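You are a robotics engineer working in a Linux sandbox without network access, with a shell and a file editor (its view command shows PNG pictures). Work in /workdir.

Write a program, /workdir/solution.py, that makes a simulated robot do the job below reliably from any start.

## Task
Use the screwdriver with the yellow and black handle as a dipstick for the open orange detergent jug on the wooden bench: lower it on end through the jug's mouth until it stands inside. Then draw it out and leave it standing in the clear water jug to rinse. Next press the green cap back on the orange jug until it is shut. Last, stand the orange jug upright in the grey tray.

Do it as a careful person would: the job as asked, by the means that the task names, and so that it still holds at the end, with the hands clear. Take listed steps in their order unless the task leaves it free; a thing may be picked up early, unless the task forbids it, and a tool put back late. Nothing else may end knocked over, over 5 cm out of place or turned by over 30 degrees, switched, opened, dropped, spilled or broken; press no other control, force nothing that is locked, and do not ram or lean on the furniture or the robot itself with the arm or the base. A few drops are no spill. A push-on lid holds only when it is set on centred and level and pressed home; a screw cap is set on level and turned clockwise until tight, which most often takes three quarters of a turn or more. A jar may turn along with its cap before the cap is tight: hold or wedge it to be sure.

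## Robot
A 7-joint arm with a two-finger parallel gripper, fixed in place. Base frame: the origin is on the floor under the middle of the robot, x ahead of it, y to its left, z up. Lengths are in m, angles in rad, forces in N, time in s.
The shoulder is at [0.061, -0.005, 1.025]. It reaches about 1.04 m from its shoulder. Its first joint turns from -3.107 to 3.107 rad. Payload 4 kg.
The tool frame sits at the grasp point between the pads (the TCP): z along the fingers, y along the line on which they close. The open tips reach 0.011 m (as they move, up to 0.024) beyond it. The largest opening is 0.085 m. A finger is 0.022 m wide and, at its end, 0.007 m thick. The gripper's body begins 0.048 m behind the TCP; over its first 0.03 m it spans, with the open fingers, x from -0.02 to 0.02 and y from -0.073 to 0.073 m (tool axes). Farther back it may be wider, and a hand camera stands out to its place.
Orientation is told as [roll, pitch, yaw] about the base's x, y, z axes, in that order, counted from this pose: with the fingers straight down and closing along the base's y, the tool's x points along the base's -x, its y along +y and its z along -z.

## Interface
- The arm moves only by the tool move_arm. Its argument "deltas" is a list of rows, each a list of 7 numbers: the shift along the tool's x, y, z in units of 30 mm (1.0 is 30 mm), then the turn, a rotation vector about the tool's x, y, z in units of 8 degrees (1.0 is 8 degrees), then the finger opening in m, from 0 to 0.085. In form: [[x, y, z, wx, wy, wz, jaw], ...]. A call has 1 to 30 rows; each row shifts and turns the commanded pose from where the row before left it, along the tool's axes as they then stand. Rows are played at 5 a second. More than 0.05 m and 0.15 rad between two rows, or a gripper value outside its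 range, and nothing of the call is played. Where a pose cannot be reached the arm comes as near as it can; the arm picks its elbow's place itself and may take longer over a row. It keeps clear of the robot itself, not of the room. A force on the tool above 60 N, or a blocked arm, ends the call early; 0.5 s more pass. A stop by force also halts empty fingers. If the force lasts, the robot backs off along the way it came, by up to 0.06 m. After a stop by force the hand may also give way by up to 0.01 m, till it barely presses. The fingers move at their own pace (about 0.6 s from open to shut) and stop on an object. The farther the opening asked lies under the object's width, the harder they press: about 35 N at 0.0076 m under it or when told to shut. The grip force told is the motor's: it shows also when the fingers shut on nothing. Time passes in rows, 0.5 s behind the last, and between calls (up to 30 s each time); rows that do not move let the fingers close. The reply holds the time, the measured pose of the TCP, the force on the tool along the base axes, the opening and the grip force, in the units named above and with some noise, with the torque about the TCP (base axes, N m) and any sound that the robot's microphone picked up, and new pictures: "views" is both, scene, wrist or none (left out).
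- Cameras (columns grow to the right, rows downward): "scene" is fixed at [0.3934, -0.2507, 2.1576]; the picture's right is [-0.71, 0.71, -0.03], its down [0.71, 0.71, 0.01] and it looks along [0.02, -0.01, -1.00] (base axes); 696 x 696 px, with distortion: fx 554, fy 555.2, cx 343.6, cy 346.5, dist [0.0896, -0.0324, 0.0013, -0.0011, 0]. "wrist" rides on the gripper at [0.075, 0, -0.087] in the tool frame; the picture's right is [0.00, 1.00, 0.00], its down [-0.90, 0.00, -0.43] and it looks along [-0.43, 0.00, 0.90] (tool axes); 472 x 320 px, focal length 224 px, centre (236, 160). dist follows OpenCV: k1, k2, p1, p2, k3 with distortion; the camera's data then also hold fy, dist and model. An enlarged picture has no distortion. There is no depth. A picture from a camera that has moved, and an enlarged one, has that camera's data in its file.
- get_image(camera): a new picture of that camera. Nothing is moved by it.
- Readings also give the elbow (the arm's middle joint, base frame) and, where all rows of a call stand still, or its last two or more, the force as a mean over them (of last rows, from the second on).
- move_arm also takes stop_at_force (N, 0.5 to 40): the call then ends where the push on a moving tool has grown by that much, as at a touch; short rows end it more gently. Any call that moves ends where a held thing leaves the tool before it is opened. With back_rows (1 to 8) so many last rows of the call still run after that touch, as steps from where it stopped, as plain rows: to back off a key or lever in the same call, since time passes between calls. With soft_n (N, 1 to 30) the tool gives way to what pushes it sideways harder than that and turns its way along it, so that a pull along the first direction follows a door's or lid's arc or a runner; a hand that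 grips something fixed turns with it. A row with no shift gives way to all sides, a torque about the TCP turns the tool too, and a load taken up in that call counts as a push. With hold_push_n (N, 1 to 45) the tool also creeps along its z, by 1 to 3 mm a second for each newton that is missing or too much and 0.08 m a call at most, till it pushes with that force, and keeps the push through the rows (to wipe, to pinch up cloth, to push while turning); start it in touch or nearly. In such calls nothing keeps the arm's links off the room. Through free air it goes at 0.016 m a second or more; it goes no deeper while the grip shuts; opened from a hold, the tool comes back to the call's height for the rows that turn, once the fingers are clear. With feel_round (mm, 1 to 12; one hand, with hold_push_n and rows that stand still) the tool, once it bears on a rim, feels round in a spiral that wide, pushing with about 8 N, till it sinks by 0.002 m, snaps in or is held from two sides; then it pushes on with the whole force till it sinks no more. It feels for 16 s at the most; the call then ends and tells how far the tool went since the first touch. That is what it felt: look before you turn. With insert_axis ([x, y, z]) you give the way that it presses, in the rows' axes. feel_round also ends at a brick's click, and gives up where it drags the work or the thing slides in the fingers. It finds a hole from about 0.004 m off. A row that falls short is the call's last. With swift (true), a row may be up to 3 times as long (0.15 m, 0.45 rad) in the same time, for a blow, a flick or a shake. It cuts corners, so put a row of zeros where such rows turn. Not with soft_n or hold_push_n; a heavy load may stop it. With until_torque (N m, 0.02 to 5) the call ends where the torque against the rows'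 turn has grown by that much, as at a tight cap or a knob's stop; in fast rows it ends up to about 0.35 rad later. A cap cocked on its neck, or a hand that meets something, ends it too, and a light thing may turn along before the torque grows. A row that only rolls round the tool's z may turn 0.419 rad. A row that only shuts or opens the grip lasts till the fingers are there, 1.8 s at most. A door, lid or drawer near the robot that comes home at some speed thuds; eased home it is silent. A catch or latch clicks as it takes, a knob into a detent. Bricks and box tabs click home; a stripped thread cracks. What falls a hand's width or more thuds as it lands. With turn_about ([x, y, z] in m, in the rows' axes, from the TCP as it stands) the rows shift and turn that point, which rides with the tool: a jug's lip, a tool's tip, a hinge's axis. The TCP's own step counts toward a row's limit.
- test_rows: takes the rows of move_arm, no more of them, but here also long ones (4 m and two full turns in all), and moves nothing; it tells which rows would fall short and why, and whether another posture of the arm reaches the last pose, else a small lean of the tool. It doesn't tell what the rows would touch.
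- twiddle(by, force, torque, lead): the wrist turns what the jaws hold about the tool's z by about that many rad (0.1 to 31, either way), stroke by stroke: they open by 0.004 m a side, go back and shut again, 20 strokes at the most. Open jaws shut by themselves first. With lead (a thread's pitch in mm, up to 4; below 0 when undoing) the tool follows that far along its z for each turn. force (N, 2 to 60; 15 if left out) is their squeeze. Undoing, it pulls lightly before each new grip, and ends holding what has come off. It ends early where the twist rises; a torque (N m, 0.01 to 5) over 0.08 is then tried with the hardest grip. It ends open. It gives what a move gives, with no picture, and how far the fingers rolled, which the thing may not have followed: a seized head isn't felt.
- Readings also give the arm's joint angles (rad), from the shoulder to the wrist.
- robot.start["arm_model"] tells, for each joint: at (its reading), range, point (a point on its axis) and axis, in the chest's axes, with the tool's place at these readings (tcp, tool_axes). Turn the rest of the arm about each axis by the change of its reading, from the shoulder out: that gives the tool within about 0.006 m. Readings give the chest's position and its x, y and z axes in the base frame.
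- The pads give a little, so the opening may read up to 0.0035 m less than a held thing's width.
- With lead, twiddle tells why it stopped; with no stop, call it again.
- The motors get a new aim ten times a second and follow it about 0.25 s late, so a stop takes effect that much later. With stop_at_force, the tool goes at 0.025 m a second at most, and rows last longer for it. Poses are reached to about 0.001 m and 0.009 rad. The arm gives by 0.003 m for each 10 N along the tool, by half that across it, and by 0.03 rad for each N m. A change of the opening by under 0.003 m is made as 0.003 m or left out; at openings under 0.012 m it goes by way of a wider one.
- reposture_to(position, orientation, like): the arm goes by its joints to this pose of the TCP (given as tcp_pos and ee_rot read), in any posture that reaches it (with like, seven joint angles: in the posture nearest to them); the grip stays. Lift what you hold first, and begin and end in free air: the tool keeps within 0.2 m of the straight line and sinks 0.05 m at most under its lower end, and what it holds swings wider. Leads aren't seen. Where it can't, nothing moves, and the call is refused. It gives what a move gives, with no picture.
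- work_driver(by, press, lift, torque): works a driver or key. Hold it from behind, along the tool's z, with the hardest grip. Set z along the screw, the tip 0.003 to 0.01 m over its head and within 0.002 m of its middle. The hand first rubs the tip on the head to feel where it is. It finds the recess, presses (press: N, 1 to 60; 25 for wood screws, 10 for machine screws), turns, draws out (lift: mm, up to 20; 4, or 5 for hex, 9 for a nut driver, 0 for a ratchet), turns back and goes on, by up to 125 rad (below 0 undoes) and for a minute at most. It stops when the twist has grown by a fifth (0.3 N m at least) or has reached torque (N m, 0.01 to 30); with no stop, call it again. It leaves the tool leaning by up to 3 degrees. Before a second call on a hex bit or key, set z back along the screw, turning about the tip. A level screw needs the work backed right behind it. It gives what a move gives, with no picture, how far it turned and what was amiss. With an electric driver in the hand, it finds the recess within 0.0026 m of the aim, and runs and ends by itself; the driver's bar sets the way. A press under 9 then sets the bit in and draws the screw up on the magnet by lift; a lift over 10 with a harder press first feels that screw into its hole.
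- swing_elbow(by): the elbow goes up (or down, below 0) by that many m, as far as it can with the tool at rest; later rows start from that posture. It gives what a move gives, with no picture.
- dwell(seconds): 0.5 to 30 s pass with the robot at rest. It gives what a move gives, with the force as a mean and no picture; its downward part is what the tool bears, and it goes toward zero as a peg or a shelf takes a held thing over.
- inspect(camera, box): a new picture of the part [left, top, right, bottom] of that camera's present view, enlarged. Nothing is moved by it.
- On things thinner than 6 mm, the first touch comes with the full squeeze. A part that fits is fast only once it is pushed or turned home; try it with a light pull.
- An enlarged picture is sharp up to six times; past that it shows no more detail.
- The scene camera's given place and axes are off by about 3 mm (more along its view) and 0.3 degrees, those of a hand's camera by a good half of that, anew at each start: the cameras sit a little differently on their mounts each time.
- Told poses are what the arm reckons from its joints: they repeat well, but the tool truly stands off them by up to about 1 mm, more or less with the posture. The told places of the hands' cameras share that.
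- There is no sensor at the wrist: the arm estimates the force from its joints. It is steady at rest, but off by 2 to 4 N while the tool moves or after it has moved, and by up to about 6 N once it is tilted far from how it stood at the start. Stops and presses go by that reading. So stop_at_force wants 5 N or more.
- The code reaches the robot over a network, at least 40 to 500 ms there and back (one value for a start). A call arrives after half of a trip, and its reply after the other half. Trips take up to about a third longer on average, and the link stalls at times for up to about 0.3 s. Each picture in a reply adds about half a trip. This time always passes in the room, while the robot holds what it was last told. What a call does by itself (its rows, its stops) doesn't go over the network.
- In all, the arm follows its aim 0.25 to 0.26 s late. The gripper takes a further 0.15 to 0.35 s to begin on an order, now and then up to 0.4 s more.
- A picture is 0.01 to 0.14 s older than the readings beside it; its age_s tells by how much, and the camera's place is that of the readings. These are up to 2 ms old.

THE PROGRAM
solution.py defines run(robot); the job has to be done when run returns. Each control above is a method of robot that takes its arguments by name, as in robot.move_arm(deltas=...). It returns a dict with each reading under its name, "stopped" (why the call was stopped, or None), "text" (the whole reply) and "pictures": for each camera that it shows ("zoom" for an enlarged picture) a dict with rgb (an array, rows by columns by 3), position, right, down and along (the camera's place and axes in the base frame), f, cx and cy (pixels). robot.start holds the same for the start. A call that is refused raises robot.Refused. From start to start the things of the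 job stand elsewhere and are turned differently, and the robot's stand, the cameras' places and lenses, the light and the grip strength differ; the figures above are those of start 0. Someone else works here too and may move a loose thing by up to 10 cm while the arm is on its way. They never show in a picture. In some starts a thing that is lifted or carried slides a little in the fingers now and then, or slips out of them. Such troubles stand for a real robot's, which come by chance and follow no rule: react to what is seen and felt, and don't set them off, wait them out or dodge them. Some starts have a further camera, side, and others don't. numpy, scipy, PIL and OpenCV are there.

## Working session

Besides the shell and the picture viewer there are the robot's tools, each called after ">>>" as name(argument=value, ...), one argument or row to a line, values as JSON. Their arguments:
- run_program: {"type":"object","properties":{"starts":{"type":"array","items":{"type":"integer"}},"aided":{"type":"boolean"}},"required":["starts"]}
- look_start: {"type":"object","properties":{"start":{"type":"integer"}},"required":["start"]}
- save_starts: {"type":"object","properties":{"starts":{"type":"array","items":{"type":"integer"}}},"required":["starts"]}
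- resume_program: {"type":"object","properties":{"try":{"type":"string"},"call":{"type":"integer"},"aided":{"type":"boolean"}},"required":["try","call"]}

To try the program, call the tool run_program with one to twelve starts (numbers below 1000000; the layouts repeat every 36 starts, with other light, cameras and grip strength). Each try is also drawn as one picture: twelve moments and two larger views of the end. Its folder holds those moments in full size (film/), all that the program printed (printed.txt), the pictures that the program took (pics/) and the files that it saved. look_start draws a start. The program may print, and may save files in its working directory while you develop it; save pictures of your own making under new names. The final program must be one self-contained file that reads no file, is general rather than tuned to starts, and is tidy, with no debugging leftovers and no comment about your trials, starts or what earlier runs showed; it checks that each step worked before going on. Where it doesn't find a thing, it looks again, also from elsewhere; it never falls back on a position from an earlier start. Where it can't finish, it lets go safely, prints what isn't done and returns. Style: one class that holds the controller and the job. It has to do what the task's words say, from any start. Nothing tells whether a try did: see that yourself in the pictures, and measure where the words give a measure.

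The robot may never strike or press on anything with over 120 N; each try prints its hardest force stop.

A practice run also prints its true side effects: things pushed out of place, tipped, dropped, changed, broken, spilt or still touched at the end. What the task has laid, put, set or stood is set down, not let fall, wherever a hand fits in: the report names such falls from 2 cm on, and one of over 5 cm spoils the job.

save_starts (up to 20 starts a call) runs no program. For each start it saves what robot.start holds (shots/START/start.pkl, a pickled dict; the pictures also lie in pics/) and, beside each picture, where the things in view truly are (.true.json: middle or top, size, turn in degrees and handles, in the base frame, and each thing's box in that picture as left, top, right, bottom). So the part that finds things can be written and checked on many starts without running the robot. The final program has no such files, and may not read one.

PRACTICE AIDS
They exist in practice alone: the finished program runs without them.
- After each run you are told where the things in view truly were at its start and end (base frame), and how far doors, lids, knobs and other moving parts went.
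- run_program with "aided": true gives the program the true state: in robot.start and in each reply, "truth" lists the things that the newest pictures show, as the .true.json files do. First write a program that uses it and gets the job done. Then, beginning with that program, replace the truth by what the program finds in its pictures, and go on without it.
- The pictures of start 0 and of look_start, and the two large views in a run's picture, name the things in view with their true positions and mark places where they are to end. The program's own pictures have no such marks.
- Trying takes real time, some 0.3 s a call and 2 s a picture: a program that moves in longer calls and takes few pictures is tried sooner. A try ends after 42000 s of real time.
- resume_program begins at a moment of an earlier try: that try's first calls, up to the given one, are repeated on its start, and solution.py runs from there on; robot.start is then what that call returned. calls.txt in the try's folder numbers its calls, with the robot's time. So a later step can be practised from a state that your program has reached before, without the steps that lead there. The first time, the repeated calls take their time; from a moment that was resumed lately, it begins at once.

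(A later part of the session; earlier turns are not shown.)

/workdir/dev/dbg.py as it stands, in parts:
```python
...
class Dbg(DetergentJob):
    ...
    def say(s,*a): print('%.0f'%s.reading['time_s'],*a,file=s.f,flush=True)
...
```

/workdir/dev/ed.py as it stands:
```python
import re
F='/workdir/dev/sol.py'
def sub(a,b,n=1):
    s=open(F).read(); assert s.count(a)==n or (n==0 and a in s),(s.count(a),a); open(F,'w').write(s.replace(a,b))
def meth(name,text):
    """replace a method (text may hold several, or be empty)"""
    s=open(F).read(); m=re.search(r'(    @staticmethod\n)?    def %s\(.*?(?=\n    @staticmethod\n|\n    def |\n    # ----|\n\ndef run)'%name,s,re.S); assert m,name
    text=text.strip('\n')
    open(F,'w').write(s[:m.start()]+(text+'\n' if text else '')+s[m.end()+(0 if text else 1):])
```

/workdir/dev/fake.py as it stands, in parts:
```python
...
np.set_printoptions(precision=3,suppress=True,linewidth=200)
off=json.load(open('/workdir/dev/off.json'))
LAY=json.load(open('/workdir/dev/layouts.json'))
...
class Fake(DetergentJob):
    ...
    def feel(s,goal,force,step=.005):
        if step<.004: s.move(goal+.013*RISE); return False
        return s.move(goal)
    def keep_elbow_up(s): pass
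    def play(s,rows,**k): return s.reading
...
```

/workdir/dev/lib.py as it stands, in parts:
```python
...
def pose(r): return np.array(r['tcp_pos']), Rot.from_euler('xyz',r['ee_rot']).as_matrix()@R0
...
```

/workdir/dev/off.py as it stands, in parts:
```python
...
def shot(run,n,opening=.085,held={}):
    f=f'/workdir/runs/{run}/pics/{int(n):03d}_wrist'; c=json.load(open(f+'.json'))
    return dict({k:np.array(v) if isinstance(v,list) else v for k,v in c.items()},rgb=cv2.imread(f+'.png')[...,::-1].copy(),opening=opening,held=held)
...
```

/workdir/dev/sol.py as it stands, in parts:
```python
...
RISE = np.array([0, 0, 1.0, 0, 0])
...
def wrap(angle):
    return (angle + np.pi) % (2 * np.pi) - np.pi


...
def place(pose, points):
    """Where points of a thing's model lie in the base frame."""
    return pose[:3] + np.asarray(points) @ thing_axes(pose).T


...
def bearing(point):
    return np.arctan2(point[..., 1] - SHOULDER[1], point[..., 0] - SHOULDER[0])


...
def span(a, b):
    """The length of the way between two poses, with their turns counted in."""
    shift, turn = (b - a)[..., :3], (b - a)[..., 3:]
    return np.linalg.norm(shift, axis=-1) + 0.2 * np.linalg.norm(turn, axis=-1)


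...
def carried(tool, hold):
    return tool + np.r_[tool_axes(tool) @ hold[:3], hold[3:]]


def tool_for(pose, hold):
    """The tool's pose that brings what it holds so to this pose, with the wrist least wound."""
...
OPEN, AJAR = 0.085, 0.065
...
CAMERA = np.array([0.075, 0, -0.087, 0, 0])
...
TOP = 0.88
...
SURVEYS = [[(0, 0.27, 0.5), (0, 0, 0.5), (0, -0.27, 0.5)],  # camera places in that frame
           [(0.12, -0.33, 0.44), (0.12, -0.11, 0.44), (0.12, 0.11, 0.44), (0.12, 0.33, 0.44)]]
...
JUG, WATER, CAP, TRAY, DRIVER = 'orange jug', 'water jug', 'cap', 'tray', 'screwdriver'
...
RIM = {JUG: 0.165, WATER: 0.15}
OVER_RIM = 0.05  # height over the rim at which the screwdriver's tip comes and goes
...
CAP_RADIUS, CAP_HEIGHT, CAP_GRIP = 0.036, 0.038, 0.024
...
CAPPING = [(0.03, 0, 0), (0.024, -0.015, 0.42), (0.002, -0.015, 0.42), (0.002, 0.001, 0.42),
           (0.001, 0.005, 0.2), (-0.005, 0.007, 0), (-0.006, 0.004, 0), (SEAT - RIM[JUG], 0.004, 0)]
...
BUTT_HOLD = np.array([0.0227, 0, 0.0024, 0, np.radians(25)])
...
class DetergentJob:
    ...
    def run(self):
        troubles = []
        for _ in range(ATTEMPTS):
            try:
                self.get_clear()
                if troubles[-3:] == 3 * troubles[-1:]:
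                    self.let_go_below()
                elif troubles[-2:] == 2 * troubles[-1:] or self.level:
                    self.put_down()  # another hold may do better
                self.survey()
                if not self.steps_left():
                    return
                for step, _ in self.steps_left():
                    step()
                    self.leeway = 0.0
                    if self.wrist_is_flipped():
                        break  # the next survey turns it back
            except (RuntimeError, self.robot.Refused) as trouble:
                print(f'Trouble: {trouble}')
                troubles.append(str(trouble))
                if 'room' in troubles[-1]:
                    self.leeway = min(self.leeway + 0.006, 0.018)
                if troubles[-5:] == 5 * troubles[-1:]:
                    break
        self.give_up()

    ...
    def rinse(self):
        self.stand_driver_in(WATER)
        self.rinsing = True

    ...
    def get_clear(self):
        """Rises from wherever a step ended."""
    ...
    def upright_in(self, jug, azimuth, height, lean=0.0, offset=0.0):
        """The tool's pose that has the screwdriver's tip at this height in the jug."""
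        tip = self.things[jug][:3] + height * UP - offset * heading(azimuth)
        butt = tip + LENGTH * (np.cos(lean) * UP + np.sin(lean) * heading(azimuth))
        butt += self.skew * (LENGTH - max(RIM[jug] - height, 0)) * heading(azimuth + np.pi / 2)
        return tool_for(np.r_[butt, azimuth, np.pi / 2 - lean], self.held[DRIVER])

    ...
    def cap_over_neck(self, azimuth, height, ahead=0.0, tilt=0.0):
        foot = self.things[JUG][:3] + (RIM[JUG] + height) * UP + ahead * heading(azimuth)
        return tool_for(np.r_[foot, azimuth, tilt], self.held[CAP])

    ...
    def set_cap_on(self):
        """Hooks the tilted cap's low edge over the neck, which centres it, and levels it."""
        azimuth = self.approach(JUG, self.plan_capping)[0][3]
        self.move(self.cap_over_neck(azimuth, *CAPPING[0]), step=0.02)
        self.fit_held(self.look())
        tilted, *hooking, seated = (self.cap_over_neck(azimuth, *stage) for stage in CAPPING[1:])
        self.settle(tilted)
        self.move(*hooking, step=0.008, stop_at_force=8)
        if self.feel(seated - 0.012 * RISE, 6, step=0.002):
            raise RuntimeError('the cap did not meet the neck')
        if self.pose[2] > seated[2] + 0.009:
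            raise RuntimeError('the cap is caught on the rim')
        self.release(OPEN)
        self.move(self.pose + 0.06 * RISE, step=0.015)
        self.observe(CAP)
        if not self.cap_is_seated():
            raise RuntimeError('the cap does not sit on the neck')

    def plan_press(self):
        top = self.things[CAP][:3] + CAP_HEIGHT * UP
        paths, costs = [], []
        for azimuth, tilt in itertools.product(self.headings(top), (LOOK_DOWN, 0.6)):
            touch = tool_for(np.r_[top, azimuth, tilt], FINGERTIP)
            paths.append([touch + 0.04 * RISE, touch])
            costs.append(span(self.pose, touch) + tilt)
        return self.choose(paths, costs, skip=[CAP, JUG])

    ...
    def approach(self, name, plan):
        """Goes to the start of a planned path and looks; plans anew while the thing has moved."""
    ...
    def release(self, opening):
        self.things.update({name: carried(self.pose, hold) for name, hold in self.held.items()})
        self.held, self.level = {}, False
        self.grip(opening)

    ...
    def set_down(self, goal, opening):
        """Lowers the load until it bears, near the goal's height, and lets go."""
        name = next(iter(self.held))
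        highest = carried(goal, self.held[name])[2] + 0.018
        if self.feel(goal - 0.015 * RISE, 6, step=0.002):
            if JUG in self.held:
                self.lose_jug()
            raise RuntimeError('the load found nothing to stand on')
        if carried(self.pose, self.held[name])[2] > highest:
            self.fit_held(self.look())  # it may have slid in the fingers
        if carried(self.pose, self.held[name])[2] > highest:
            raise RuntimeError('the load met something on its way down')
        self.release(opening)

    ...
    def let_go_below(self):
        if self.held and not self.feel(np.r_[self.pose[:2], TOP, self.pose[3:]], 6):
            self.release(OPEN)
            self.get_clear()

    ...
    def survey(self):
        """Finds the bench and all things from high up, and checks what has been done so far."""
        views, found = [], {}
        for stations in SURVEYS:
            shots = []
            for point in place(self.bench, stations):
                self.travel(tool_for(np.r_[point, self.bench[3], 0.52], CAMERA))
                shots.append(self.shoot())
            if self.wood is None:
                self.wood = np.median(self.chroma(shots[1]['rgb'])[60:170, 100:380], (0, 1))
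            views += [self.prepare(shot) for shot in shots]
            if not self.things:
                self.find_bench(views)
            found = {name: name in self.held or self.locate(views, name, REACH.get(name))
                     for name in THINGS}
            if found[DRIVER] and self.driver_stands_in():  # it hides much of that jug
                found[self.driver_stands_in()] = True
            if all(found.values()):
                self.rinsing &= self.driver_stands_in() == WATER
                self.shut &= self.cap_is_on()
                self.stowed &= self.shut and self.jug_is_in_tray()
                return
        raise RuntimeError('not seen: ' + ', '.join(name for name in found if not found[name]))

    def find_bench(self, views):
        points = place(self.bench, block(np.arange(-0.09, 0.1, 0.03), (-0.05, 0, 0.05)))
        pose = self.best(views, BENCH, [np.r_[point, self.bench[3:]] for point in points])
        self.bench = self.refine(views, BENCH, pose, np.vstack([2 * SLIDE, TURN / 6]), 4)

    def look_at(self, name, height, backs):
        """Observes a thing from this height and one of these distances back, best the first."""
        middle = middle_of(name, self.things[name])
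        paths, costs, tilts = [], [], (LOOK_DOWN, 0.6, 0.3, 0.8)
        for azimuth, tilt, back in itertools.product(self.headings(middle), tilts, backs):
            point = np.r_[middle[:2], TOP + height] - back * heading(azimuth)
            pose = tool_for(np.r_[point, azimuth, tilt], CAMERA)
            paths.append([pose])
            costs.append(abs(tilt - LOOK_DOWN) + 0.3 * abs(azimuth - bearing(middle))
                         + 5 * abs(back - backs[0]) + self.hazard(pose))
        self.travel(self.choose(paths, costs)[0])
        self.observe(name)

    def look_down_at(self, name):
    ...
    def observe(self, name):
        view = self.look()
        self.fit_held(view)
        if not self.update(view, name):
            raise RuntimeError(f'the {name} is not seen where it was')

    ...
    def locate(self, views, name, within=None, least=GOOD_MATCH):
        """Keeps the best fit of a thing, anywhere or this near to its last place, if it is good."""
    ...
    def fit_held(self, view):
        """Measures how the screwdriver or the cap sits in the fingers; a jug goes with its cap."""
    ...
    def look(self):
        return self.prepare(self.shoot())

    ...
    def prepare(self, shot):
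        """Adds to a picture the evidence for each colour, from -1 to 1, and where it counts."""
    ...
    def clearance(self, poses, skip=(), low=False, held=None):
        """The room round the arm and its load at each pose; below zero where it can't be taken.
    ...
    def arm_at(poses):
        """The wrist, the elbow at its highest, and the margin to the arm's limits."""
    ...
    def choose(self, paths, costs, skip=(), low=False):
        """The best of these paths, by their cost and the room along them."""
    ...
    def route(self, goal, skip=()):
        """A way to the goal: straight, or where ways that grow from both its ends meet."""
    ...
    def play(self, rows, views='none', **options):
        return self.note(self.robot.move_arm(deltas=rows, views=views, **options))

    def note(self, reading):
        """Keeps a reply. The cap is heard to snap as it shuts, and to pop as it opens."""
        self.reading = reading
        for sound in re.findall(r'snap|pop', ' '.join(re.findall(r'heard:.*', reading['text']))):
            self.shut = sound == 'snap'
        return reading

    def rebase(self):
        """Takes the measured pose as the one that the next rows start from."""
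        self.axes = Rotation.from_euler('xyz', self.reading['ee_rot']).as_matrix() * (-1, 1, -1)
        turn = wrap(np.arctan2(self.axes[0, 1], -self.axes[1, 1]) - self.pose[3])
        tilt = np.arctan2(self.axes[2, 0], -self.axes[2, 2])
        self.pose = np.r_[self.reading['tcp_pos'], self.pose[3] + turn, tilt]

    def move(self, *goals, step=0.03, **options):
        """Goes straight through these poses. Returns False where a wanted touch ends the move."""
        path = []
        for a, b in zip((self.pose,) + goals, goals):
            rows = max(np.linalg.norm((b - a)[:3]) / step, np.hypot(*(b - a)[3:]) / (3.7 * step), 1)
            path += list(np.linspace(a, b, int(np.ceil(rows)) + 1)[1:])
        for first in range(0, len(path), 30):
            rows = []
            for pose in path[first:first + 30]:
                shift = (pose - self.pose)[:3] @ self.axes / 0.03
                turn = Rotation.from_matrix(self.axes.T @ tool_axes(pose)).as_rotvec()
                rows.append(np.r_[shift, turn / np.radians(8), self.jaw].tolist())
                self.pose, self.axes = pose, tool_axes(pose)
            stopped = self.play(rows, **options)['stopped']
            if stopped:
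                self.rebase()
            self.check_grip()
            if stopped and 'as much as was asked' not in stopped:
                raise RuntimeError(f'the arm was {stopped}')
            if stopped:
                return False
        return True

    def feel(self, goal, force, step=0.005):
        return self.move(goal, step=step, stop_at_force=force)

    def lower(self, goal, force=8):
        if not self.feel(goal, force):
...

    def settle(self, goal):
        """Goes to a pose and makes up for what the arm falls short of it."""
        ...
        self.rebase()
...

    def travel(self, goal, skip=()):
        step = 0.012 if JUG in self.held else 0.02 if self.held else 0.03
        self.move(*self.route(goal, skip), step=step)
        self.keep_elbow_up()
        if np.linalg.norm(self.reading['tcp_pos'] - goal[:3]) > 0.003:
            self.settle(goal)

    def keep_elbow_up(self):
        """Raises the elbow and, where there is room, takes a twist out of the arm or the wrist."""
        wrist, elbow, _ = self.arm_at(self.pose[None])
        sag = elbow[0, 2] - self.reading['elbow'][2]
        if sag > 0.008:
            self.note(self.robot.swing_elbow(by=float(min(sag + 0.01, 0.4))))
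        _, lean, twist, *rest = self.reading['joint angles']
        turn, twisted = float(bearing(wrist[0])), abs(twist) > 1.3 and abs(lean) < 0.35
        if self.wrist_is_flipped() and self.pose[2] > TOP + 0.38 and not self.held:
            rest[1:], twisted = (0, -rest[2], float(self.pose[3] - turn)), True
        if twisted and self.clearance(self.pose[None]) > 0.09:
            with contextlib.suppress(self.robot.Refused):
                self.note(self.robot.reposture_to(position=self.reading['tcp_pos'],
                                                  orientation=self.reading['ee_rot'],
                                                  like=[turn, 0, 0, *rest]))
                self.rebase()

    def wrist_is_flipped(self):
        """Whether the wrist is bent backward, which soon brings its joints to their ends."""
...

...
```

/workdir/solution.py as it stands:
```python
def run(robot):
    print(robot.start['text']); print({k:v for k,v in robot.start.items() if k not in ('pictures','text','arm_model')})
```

```bash
cd /workdir; cat > /tmp/e.py <<'E'
import sys; sys.path.insert(0,'/workdir/dev')
from ed import *
sub("""                    if self.wrist_is_flipped():
                        break  # the next survey turns it back
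""","")
sub("""        azimuth = self.approach(JUG, self.plan_capping)[0][3]
        self.move(self.cap_over_neck(azimuth, *CAPPING[0]), step=0.02)
        self.fit_held(self.look())
""","""        azimuth = self.approach(JUG, self.plan_capping)[0][3]
        self.check_cap_hold()
        self.move(self.cap_over_neck(azimuth, *CAPPING[0]), step=0.02)
        self.fit_held(self.look())
        self.check_cap_hold()
""")
sub("""    def plan_press(self):
""","""    def check_cap_hold(self):
        middle = place(carried(self.pose, self.held[CAP]), (0, 0, CAP_GRIP))
        if np.linalg.norm(middle - self.pose[:3]) > 0.009:
            self.level = True  # so it is put down and taken anew
            raise RuntimeError('the cap has slid in the fingers')

    def plan_press(self):
""")
sub("if self.feel(goal - 0.015 * RISE, 6, step=0.002):","if self.feel(goal - 0.025 * RISE, 6, step=0.002):")
sub("""            for point in place(self.bench, stations):
                self.travel(tool_for(np.r_[point, self.bench[3], 0.52], CAMERA))
""","""            for pose in self.survey_poses(stations):
                self.travel(pose)
""")
sub("""    def find_bench(self, views):
""","""    def survey_poses(self, stations):
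        return [tool_for(np.r_[point, self.bench[3], 0.52], CAMERA)
                for point in place(self.bench, stations)]

    def find_bench(self, views):
""")
sub("""        self.travel(self.choose(paths, costs)[0])
        self.observe(name)
""","""        pose, = self.choose(paths, costs)
        self.travel(pose)
        if any(self.twists()) and not self.held:  # there is room to undo them only high up
            self.travel(min(self.survey_poses(SURVEYS[0]), key=lambda high: span(high, pose)))
            self.travel(pose)
        self.observe(name)
""")
meth('wrist_is_flipped','''    def twists(self):
        """Whether the upper arm is rolled over, and the wrist bent backward, near joints' ends."""
        angles = self.reading['joint angles']
        return abs(angles[2]) > 1.3, angles[5] < 0
''')
meth('keep_elbow_up','''    def keep_elbow_up(self):
        """Raises the elbow and, where there is room, takes the twists out of the arm."""
        wrist, elbow, _ = self.arm_at(self.pose[None])
        sag = elbow[0, 2] - self.reading['elbow'][2]
        if sag > 0.008:
            self.note(self.robot.swing_elbow(by=float(min(sag + 0.01, 0.4))))
        _, lean, _, *rest = self.reading['joint angles']
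        (rolled, backward), turn = self.twists(), float(bearing(wrist[0]))
        backward &= self.pose[2] > TOP + 0.38 and not self.held
        if backward:
            rest[1:] = 0, -rest[2], float(self.pose[3] - turn)
        if (backward or rolled and abs(lean) < 0.35) and self.clearance(self.pose[None]) > 0.09:
            with contextlib.suppress(self.robot.Refused):
                self.note(self.robot.reposture_to(position=self.reading['tcp_pos'],
                                                  orientation=self.reading['ee_rot'],
                                                  like=[turn, 0, 0, *rest]))
                self.rebase()
''')
meth('travel','''    def travel(self, goal, skip=()):
        step = 0.012 if JUG in self.held else 0.02 if self.held else 0.03
        for _ in range(3):
            arrived = self.move(*self.route(goal, skip), step=step)
            self.keep_elbow_up()
            if arrived:
                if np.linalg.norm(self.reading['tcp_pos'] - goal[:3]) > 0.003:
                    self.settle(goal)
                return
        raise RuntimeError('the arm is at the end of its reach')
''')
sub('''"""Goes straight through these poses. Returns False where a wanted touch ends the move."""''',
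    '''"""Goes straight through these poses. False where a wanted touch or the reach ends it."""''')
sub("""            stopped = self.play(rows, **options)['stopped']
            if stopped:
                self.rebase()
""","""            stopped = self.play(rows, **options)['stopped']
            short = 'out of reach' in self.reading['text']
            if stopped or short:
                self.rebase()
""")
sub("""            if stopped:
                return False
""","""            if stopped or short and span(self.pose, pose) > 0.012:
                return False
""")
E
timeout 60 python /tmp/e.py; awk 'length>100' dev/sol.py
sed -i 's/if step<.004: s.move(goal+.013\*RISE); return False/if step<.004: s.move(goal+(.023 if sys._getframe(1).f_code.co_name=="set_down" else .013)*RISE); return False/; s/    def keep_elbow_up(s): pass/    def keep_elbow_up(s): pass\n    def twists(s): return False,False/' dev/fake.py
cat > dev/x11.py <<'E'
"""resume unlogged tries of run 045; belief from their pictures"""
from dbg import *
import dbg,json,off
CASE=open('/workdir/dev/x11.txt').read().strip()
def believe(s,run,first):
    J=off.job(run,first); s.wood,s.bench,s.things=J.wood,J.bench,J.things
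class X(Dbg):
    def attempt(s,f):
        try: f()
        except RuntimeError as e: print('T',e); s.say('T',e)
    def run(s):
        s.pose[3]=bearing(s.pose)+wrap(s.pose[3]-bearing(s.pose))
        if CASE=='125':
            run='045_start125'; believe(s,run,(8,10,14)); s.locate([s.prepare(off.shot(run,29,.033))],JUG,.16)
            s.jaw=0; s.dipped=True; s.held={DRIVER:BUTT_HOLD.copy()}; az=s.pose[3]
            def f():
                s.fit_held(s.look()); s.lower(s.upright_in(JUG,az,RIM[JUG]+OVER_RIM),10); s.fit_held(s.look()); s.rinse()
            s.attempt(f)
        if CASE=='123':
            run='045_start123'; believe(s,run,(4,6,10)); s.locate([s.prepare(off.shot(run,n)) for n in (108,111,114)],DRIVER)
            s.jaw=0; s.dipped=s.rinsing=True; s.held={CAP:np.array([-.011,.001,.02,0,-.456])}
            s.attempt(s.shut_jug)
        if CASE=='134':
            run='045_start134'; believe(s,run,(4,6,10)); s.locate([s.prepare(off.shot(run,n)) for n in (115,118,120)],DRIVER)
            s.dipped=s.rinsing=True; print(s.reading['joint angles'])
            if s.reading['grip_width']<.08: s.jaw=0; s.held={CAP:np.array([-.011,.001,.02,0,-.456])}
            s.attempt(s.shut_jug)
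        super().run()
def run(robot): dbg.run(robot,X)
E
echo 125 > dev/x11.txt; printf "import sys; sys.path.insert(0,'/workdir/dev')\nfrom x11 import run\n" > solution.py
```

```text
(no output)
```

>>> resume_program(
  try="045_start125",
  call=41,
)

```text
start 125: the program ran to its end; ended at 274 s after 84 calls; force stops 0; side effects: none; picture: runs/047_start125/film.png
truly, at the start (base frame, m): flat screwdriver middle [0.32, -0.42, 0.895], turned -104.0 degrees; detergent jug middle [0.546, -0.334, 0.962], turned 128.0 degrees; water jug middle [0.141, -0.594, 0.955], turned 135.0 degrees; odds and ends tray middle [0.769, -0.117, 0.895], turned -110.0 degrees; detergent jug cap middle [0.575, -0.203, 0.899], turned 135.0 degrees
truly, at the end (base frame, m): flat screwdriver middle [0.142, -0.632, 0.99], turned 67.0 degrees; detergent jug middle [0.755, -0.109, 0.966], turned 107.0 degrees; water jug middle [0.14, -0.594, 0.955], turned 136.0 degrees; odds and ends tray middle [0.769, -0.117, 0.895], turned -110.0 degrees
truly, parts that move: sandpaper drawer slides from 0 (shut) to 320 (open) mm: 0 at the start, 0 to 0 on the way, 0 at the end; driver drawer slides from 0 (shut) to 320 (open) mm: 0 at the start, 0 to 0 on the way, 0 at the end; wall plugs drawer slides from 0 (shut) to 105 (open) mm: -0 at the start, -0 to -0 on the way, -0 at the end; hose washers drawer slides from 0 (shut) to 105 (open) mm: 0 at the start, 0 to 0 on the way, 0 at the end; flat washers drawer slides from 0 (shut) to 105 (open) mm: 0 at the start, 0 to 0 on the way, 0 at the end; shelf pins drawer slides from 0 (shut) to 105 (open) mm: 0 at the start, 0 to 0 on the way, 0 at the end; hex nuts drawer slides from 0 (shut) to 105 (open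) mm: 0 at the start, 0 to 0 on the way, 0 at the end; brass screws drawer slides from 0 (shut) to 105 (open) mm: 0 at the start, 0 to 0 on the way, 0 at the end
```

```bash
cd /workdir; grep -n "held\|below\|TROUBLE\| T " runs/047_start125/log.txt | head -12 | cut -c1-140; echo 123 > dev/x11.txt; cat solution.py
```

```text
3:101   held screwdriver [-9 -3  5] 28.7 93.6
6:105   held screwdriver [-10  -2   6] 28.4 89.7
9:116   held screwdriver [-10   0   9] 28.4 54.3
13:121   held screwdriver [-12   0   9] 28.4 89.9
14:121   below water jug 0.88
47:174   held cap [-10  -1  24] -25.8 -0.2
51:180   held cap [-10  -1  22] -25.8 0.1
55:183   held cap [-10  -1  23] -25.8 0.2
import sys; sys.path.insert(0,'/workdir/dev')
from x11 import run
```

>>> resume_program(
  try="045_start123",
  call=74,
)

```text
start 123: the program ran to its end; ended at 324 s after 71 calls; force stops 0; side effects: none; picture: runs/048_start123/film.png
truly, at the start (base frame, m): flat screwdriver middle [0.353, -0.521, 0.895], turned -32.0 degrees; detergent jug middle [0.53, -0.378, 0.962], turned -39.0 degrees; water jug middle [0.211, -0.641, 0.955], turned 143.0 degrees; odds and ends tray middle [0.762, -0.126, 0.895], turned 103.0 degrees; detergent jug cap middle [0.547, -0.231, 0.899], turned 135.0 degrees
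truly, at the end (base frame, m): flat screwdriver middle [0.222, -0.679, 0.987], turned 66.0 degrees; detergent jug middle [0.776, -0.124, 0.966], turned -37.0 degrees; water jug middle [0.211, -0.642, 0.955], turned 144.0 degrees; odds and ends tray middle [0.762, -0.126, 0.895], turned 103.0 degrees
truly, parts that move: wall plugs drawer slides from 0 (shut) to 105 (open) mm: -0 at the start, -0 to -0 on the way, -0 at the end; hose washers drawer slides from 0 (shut) to 105 (open) mm: 0 at the start, 0 to 0 on the way, 0 at the end; end caps drawer slides from 0 (shut) to 105 (open) mm: 0 at the start, 0 to 0 on the way, 0 at the end; sandpaper drawer slides from 0 (shut) to 320 (open) mm: 0 at the start, 0 to 0 on the way, 0 at the end; brass screws drawer slides from 0 (shut) to 105 (open) mm: 0 at the start, 0 to 0 on the way, 0 at the end; spacers drawer slides from 0 (shut) to 105 (open) mm: -0 at the start, -0 to -0 on the way, -0 at the end; driver drawer slides from 0 (shut) to 320 (open) mm: 0 at the start, 0 to 0 on the way, 0 at the end; eye screws drawer slides from 0 (shut) to 105 (open) mm: 0 at the start, 0 to 0 on the way, 0 at the end
T the cap has slid in the fingers
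```

```bash
cd /workdir; head -32 runs/048_start123/log.txt | cut -c1-170; echo 134 > dev/x11.txt
```

```text
171   loc screwdriver True [ 0.212 -0.714  1.085 -1.917  1.269] moved [ -52 -242  190]
177  mv shut_jug/set_cap_on/approach/travel [ 0.419 -0.403  1.108  0.371  0.456] 2 err [0 0 0] [0.1, 0.7, -0.3] 0.0704 
178 PIC 0 shut_jug/set_cap_on/approach
178   held cap [-31   9  21] -26.1 -0.1
178   loc orange jug True [ 0.518 -0.365  0.88   5.591  0.   ] moved [1 1 0]
178 T the cap has slid in the fingers
178 CLEAR ['pressing the cap shut', 'standing the orange jug in the tray']
189  mv let_go_below [ 0.419 -0.403  0.88   0.376  0.454] 1 err [ 0  0 20] [-0.7, -0.3, 1.7] 0.0704 TOUCH
190  grip 0.085 0.0851 0.1
190 CLEAR ['pressing the cap shut', 'standing the orange jug in the tray']
193  mv let_go_below/get_clear [ 0.419 -0.403  0.96   0.376  0.454] 1 err [ 0 -1  0] [-2.4, 1.1, -0.1] 0.0851 
194  grip 0.085 0.0851 0.0
198  mv survey/travel [ 0.495 -0.115  1.267 -0.783  0.52 ] 1 err [1 0 0] [-1.4, -0.3, 0.0] 0.0851 
199 PIC 1 survey
202  mv survey/travel [ 0.305 -0.307  1.267 -0.783  0.52 ] 1 err [ 0 -2 -1] [0.8, 1.1, -1.3] 0.0851 
203 PIC 2 survey
205  mv survey/travel [ 0.114 -0.498  1.267 -0.783  0.52 ] 1 err [ 0  0 -1] [0.2, 1.6, 0.1] 0.0851 
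206 PIC 3 survey
206   loc orange jug True [ 0.516 -0.366  0.88   5.599  0.   ] moved [-2 -2  0]
206   loc tray True [ 0.765 -0.129  0.88   1.799  0.   ] moved [0 0 0]
206   loc water jug True [ 0.23  -0.665  0.88   2.517  0.   ] moved [ 1 -1  0]
206   loc cap True [ 0.404 -0.414  0.88   0.     0.   ] moved [-1  5 13]
206   loc screwdriver True [ 0.212 -0.714  1.085 -1.941  1.268] moved [-1  0  0]
213  mv shut_jug/take_cap/pick_up/look_down_at/travel [ 0.385 -0.391  1.029 -0.877  0.45 ] 1 err [1 0 2] [-2.8, 1.4, 0.1] 0.0851 
214 PIC 4 shut_jug/take_cap/pick_up/look_down_at
214   loc cap True [ 0.404 -0.412  0.88   0.     0.   ] moved [-1  2  0]
215  grip 0.085 0.0851 0.1
217  mv shut_jug/take_cap/pick_up/approach/travel [ 0.404 -0.412  0.964 -0.351  0.45 ] 1 err [-1  0  0] [-0.9, 0.1, 0.0] 0.0851 
218 PIC 5 shut_jug/take_cap/pick_up/approach
218   loc cap True [ 0.406 -0.413  0.88   0.     0.   ] moved [ 2 -1  0]
221  mv shut_jug/take_cap/pick_up [ 0.406 -0.413  0.904 -0.351  0.45 ] 1 err [ 1  0 -1] [-0.1, -0.5, -0.1] 0.0851 
223  grip 0 0.0729 35.9
```

>>> resume_program(
  try="045_start134",
  call=78,
)

```text
start 134: the program ran to its end; ended at 460 s after 127 calls; force stops 0; side effects: none; picture: runs/049_start134/film.png
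truly, at the start (base frame, m): flat screwdriver middle [0.322, -0.516, 0.895], turned -77.0 degrees; detergent jug middle [0.364, -0.303, 0.962], turned 175.0 degrees; water jug middle [0.11, -0.582, 0.955], turned 93.0 degrees; odds and ends tray middle [0.618, -0.27, 0.895], turned 46.0 degrees; detergent jug cap middle [0.499, -0.209, 0.899], turned 135.0 degrees; hose washer middle [0.598, -0.513, 1.211], turned -139.0 degrees; eye screw middle [0.654, -0.457, 1.141], turned -144.0 degrees; hose washers drawer middle [0.616, -0.533, 1.224], slid to 0.0 (shut 0.0, open 0.105); wall plugs drawer middle [0.616, -0.533, 1.294], slid to -0.0 (shut 0.0, open 0.105); brass screws drawer middle [0.616, -0.533, 1.154], slid to 0.0 (shut 0.0, open 0.105)
truly, at the end (base frame, m): flat screwdriver middle [0.102, -0.623, 0.988], turned 69.0 degrees; detergent jug middle [0.607, -0.262, 0.966], turned -169.0 degrees; water jug middle [0.11, -0.582, 0.955], turned 93.0 degrees; odds and ends tray middle [0.618, -0.27, 0.895], turned 46.0 degrees
truly, parts that move: hose washers drawer slides from 0 (shut) to 105 (open) mm: 0 at the start, 0 to 0 on the way, 0 at the end; wall plugs drawer slides from 0 (shut) to 105 (open) mm: -0 at the start, -0 to -0 on the way, -0 at the end; brass screws drawer slides from 0 (shut) to 105 (open) mm: 0 at the start, 0 to 0 on the way, 0 at the end; machine bolts drawer slides from 0 (shut) to 105 (open) mm: 0 at the start, 0 to 0 on the way, 0 at the end; wire nuts drawer slides from 0 (shut) to 105 (open) mm: 0 at the start, 0 to 0 on the way, 0 at the end; hex nuts drawer slides from 0 (shut) to 105 (open) mm: 0 at the start, 0 to 0 on the way, 0 at the end; tap seals drawer slides from 0 (shut) to 105 (open) mm: 0 at the start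, 0 to 0 on the way, 0 at the end; long screws drawer slides from 0 (shut) to 105 (open) mm: 0 at the start, 0 to 0 on the way, 0 at the end
[-2.813, -0.489, -2.311, 1.833, -0.031, 0.653, -0.822]
T the arm is at the end of its reach
```

```bash
cd /workdir; head -24 runs/049_start134/log.txt | cut -c1-170; grep -n "ELBOW\|TROUBLE\| T " runs/049_start134/log.txt | cut -c1-150; sed -i 's/        except RuntimeError as e: print(.T.,e); s.say(.T.,e)/        except RuntimeError as e:\n            print("T",e); s.say("T",e); s.get_clear()\n            if s.level: s.put_down()\n            s.survey()\n            if s.held: s.shut_jug()/' dev/x11.py; sed -n 8,16p dev/x11.py; cat solution.py; cat dev/x11.txt
```

```text
179   loc screwdriver True [ 0.092 -0.659  1.085 -1.966  1.257] moved [-209 -244  189]
188  mv shut_jug/set_cap_on/approach/travel [ 0.318 -0.38   1.108  0.825  0.456] 5 err [181 155 -93] [-0.1, 0.4, -1.1] 0.0719 TOUCH
190 ELBOW sag 0.11 q3 -1.6 > -1.6 
191  mv shut_jug/set_cap_on/approach/travel [ 0.318 -0.38   1.108  0.825  0.456] 4 err [180 155 -92] [0.2, 0.1, -0.1] 0.0719 TOUCH
192 ELBOW sag 0.11 q3 -1.6 > -1.6 
192  mv shut_jug/set_cap_on/approach/travel [ 0.318 -0.38   1.108  0.825  0.456] 4 err [181 155 -91] [0.2, 0.8, -0.8] 0.0719 TOUCH
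194 ELBOW sag 0.11 q3 -1.6 > -1.6 
194 T the arm is at the end of its reach
194 CLEAR ['pressing the cap shut', 'standing the orange jug in the tray']
196  mv let_go_below [ 0.499 -0.226  0.88   0.417  0.45 ] 1 err [ 1  3 96] [0.7, 0.7, 0.7] 0.0719 TOUCH
197  grip 0.085 0.0848 0.1
197 CLEAR ['pressing the cap shut', 'standing the orange jug in the tray']
202  mv let_go_below/get_clear [ 0.499 -0.224  1.067  0.415  0.445] 1 err [1 2 0] [1.1, -0.4, -2.4] 0.0848 
202  grip 0.085 0.0848 0.1
205  mv survey/travel [ 0.461 -0.075  1.267 -0.785  0.52 ] 1 err [0 2 0] [-0.2, 0.2, -1.1] 0.0848 
214 ELBOW sag 0.12 q3 -0.8 > -0.7 
214 PIC 0 survey
217  mv survey/travel [ 0.27  -0.266  1.267 -0.785  0.52 ] 1 err [ 0  0 -1] [0.0, 1.7, -0.4] 0.0848 
218 PIC 1 survey
221  mv survey/travel [ 0.079 -0.457  1.267 -0.785  0.52 ] 1 err [ 0  0 -1] [-0.5, 1.4, 0.1] 0.0848 
222 PIC 2 survey
222   loc orange jug True [ 0.388 -0.304  0.88   3.063  0.   ] moved [-2  1  0]
222   loc tray True [ 0.621 -0.268  0.88   0.808  0.   ] moved [0 0 0]
222   loc water jug True [ 0.112 -0.607  0.88   1.635  0.   ] moved [ 0 -2  0]
3:190 ELBOW sag 0.11 q3 -1.6 > -1.6 
5:192 ELBOW sag 0.11 q3 -1.6 > -1.6 
7:194 ELBOW sag 0.11 q3 -1.6 > -1.6 
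8:194 T the arm is at the end of its reach
16:214 ELBOW sag 0.12 q3 -0.8 > -0.7 
    def attempt(s,f):
        try: f()
        except RuntimeError as e:
            print("T",e); s.say("T",e); s.get_clear()
            if s.level: s.put_down()
            s.survey()
            if s.held: s.shut_jug()
    def run(s):
        s.pose[3]=bearing(s.pose)+wrap(s.pose[3]-bearing(s.pose))
import sys; sys.path.insert(0,'/workdir/dev')
from x11 import run
134
```

>>> resume_program(
  try="045_start134",
  call=74,
)

```text
start 134: the program ran to its end; ended at 346 s after 77 calls; force stops 0; side effects: none; picture: runs/050_start134/film.png
truly, at the start (base frame, m): flat screwdriver middle [0.322, -0.516, 0.895], turned -77.0 degrees; detergent jug middle [0.364, -0.303, 0.962], turned 175.0 degrees; water jug middle [0.11, -0.582, 0.955], turned 93.0 degrees; odds and ends tray middle [0.618, -0.27, 0.895], turned 46.0 degrees; detergent jug cap middle [0.499, -0.209, 0.899], turned 135.0 degrees; hose washer middle [0.598, -0.513, 1.211], turned -139.0 degrees; eye screw middle [0.654, -0.457, 1.141], turned -144.0 degrees; hose washers drawer middle [0.616, -0.533, 1.224], slid to 0.0 (shut 0.0, open 0.105); wall plugs drawer middle [0.616, -0.533, 1.294], slid to -0.0 (shut 0.0, open 0.105); brass screws drawer middle [0.616, -0.533, 1.154], slid to 0.0 (shut 0.0, open 0.105)
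truly, at the end (base frame, m): flat screwdriver middle [0.102, -0.623, 0.988], turned 69.0 degrees; detergent jug middle [0.605, -0.262, 0.966], turned -170.0 degrees; water jug middle [0.11, -0.582, 0.955], turned 93.0 degrees; odds and ends tray middle [0.618, -0.27, 0.895], turned 46.0 degrees
truly, parts that move: hose washers drawer slides from 0 (shut) to 105 (open) mm: 0 at the start, 0 to 0 on the way, 0 at the end; wall plugs drawer slides from 0 (shut) to 105 (open) mm: -0 at the start, -0 to -0 on the way, -0 at the end; brass screws drawer slides from 0 (shut) to 105 (open) mm: 0 at the start, 0 to 0 on the way, 0 at the end; machine bolts drawer slides from 0 (shut) to 105 (open) mm: 0 at the start, 0 to 0 on the way, 0 at the end; wire nuts drawer slides from 0 (shut) to 105 (open) mm: 0 at the start, 0 to 0 on the way, 0 at the end; hex nuts drawer slides from 0 (shut) to 105 (open) mm: 0 at the start, 0 to 0 on the way, 0 at the end; tap seals drawer slides from 0 (shut) to 105 (open) mm: 0 at the start, 0 to 0 on the way, 0 at the end; long screws drawer slides from 0 (shut) to 105 (open) mm: 0 at the start, 0 to 0 on the way, 0 at the end
[-2.913, -0.417, -2.466, 1.803, 0.122, 0.716, -0.942]
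```

```bash
cd /workdir; head -14 runs/050_start134/log.txt | cut -c1-170; cat > /tmp/e.py <<'E'
import sys; sys.path.insert(0,'/workdir/dev')
from ed import *
meth('let_go_below','''    def let_go_below(self):
        """Lowers the load where it is, and lets go only if something bears it."""
        if self.held:
            self.feel(np.r_[self.pose[:2], TOP, self.pose[3:]], 6)
            if self.reading['stopped']:
                self.release(OPEN)
                self.get_clear()
''')
E
timeout 60 python /tmp/e.py; echo 123 > dev/x11.txt
```

```text
171   loc screwdriver True [ 0.092 -0.659  1.085 -1.966  1.257] moved [-209 -244  189]
179  mv shut_jug/take_cap/pick_up/look_down_at/travel [ 0.474 -0.195  1.029 -0.441  0.45 ] 1 err [0 0 0] [0.6, 1.4, -1.2] 0.0851 
179 ELBOW sag 0.00 q3 -2.3 > -2.3 
182  mv shut_jug/take_cap/pick_up/look_down_at/travel [ 0.461 -0.075  1.267 -0.785  0.52 ] 1 err [-1  1  0] [-0.7, 0.3, -1.8] 0.0851 
188 ELBOW sag 0.00 q3 -2.1 > -1.2 
190  mv shut_jug/take_cap/pick_up/look_down_at/travel [ 0.474 -0.195  1.029 -0.441  0.45 ] 1 err [0 0 0] [0.1, 1.2, 1.7] 0.0851 
191 PIC 0 shut_jug/take_cap/pick_up/look_down_at
191   loc cap True [ 0.499 -0.208  0.88   0.     0.   ] moved [-2  0  0]
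192  grip 0.085 0.0851 0.0
195  mv shut_jug/take_cap/pick_up/approach/travel [ 0.499 -0.208  0.964 -1.227  0.45 ] 1 err [0 0 0] [-1.0, 0.9, 0.0] 0.0851 
196 PIC 1 shut_jug/take_cap/pick_up/approach
196   loc cap True [ 0.499 -0.209  0.88   0.     0.   ] moved [ 0 -1  0]
199  mv shut_jug/take_cap/pick_up [ 0.499 -0.209  0.904 -1.227  0.45 ] 1 err [0 0 0] [-1.9, 1.2, 1.2] 0.0851 
201  grip 0 0.0719 44.8
```

>>> resume_program(
  try="045_start123",
  call=74,
)

```text
start 123: the program ran to its end; ended at 356 s after 79 calls; force stops 0; side effects: none; picture: runs/051_start123/film.png
truly, at the start (base frame, m): flat screwdriver middle [0.353, -0.521, 0.895], turned -32.0 degrees; detergent jug middle [0.53, -0.378, 0.962], turned -39.0 degrees; water jug middle [0.211, -0.641, 0.955], turned 143.0 degrees; odds and ends tray middle [0.762, -0.126, 0.895], turned 103.0 degrees; detergent jug cap middle [0.547, -0.231, 0.899], turned 135.0 degrees
truly, at the end (base frame, m): flat screwdriver middle [0.222, -0.679, 0.987], turned 66.0 degrees; detergent jug middle [0.774, -0.129, 0.966], turned -40.0 degrees; water jug middle [0.211, -0.642, 0.955], turned 144.0 degrees; odds and ends tray middle [0.762, -0.126, 0.895], turned 103.0 degrees
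truly, parts that move: spacers drawer slides from 0 (shut) to 105 (open) mm: -0 at the start, -0 to -0 on the way, -0 at the end; eye screws drawer slides from 0 (shut) to 105 (open) mm: 0 at the start, 0 to 0 on the way, 0 at the end; end caps drawer slides from 0 (shut) to 105 (open) mm: 0 at the start, 0 to 0 on the way, 0 at the end; brass screws drawer slides from 0 (shut) to 105 (open) mm: 0 at the start, 0 to 0 on the way, 0 at the end; large plugs drawer slides from 0 (shut) to 105 (open) mm: 0 at the start, 0 to 0 on the way, 0 at the end; hose washers drawer slides from 0 (shut) to 105 (open) mm: 0 at the start, 0 to 0 on the way, 0 at the end; sandpaper drawer slides from 0 (shut) to 320 (open) mm: 0 at the start, 0 to 0 on the way, 0 at the end; driver drawer slides from 0 (shut) to 320 (open) mm: 0 at the start, 0 to 0 on the way, 0 at the end
T the cap has slid in the fingers
```

```bash
cd /workdir; sed -n 6,12p runs/051_start123/log.txt | cut -c1-170; cd dev; (OMP_NUM_THREADS=1 timeout 560 python fake.py 1 > /tmp/fa.txt 2>&1 &  OMP_NUM_THREADS=1 timeout 560 python fake.py 2 > /tmp/fb.txt 2>&1; wait); cat /tmp/fa.txt /tmp/fb.txt | cut -c1-200
```

```text
180 T the cap has slid in the fingers
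180 CLEAR ['pressing the cap shut', 'standing the orange jug in the tray']
189  mv put_down/lower [ 0.396 -0.405  0.953  0.375  0.456] 1 err [-3 -1  1] [-1.4, 0.2, 1.6] 0.0704 
196  mv put_down/set_down [ 0.396 -0.405  0.888  0.375  0.456] 1 err [-3 -1 11] [-2.9, 0.4, 0.9] 0.0704 TOUCH
197  grip 0.085 0.0851 0.0
198  mv put_down [ 0.394 -0.406  0.96   0.376  0.454] 1 err [-1  1  0] [-1.5, -0.9, -2.0] 0.0851 
202  mv survey/travel [ 0.495 -0.115  1.267 -0.783  0.52 ] 1 err [2 0 0] [-1.9, 0.6, -3.1] 0.0851 
drv len 1.89 risk all 0.13 early 0.03 h early 0.062 off 0.021
drv2 len 1.62 risk all 0.19 early 0.11 h early 0.205 off 0.000
cap len 1.00 risk all 0.09 early 0.05 h early 0.084 off 0.000
drv len 1.85 risk all 0.14 early 0.03 h early 0.059 off 0.022
drv2 len 1.64 risk all 0.19 early 0.11 h early 0.205 off 0.000
cap len 0.99 risk all 0.08 early 0.05 h early 0.084 off 0.000
```

```bash
cd /workdir; awk 'length>100' dev/sol.py | wc -l; cp dev/sol.py solution.py; cp dev/sol.py dev/sol_v12.py; python -c "import ast;ast.parse(open('solution.py').read())"
```

```text
0
```

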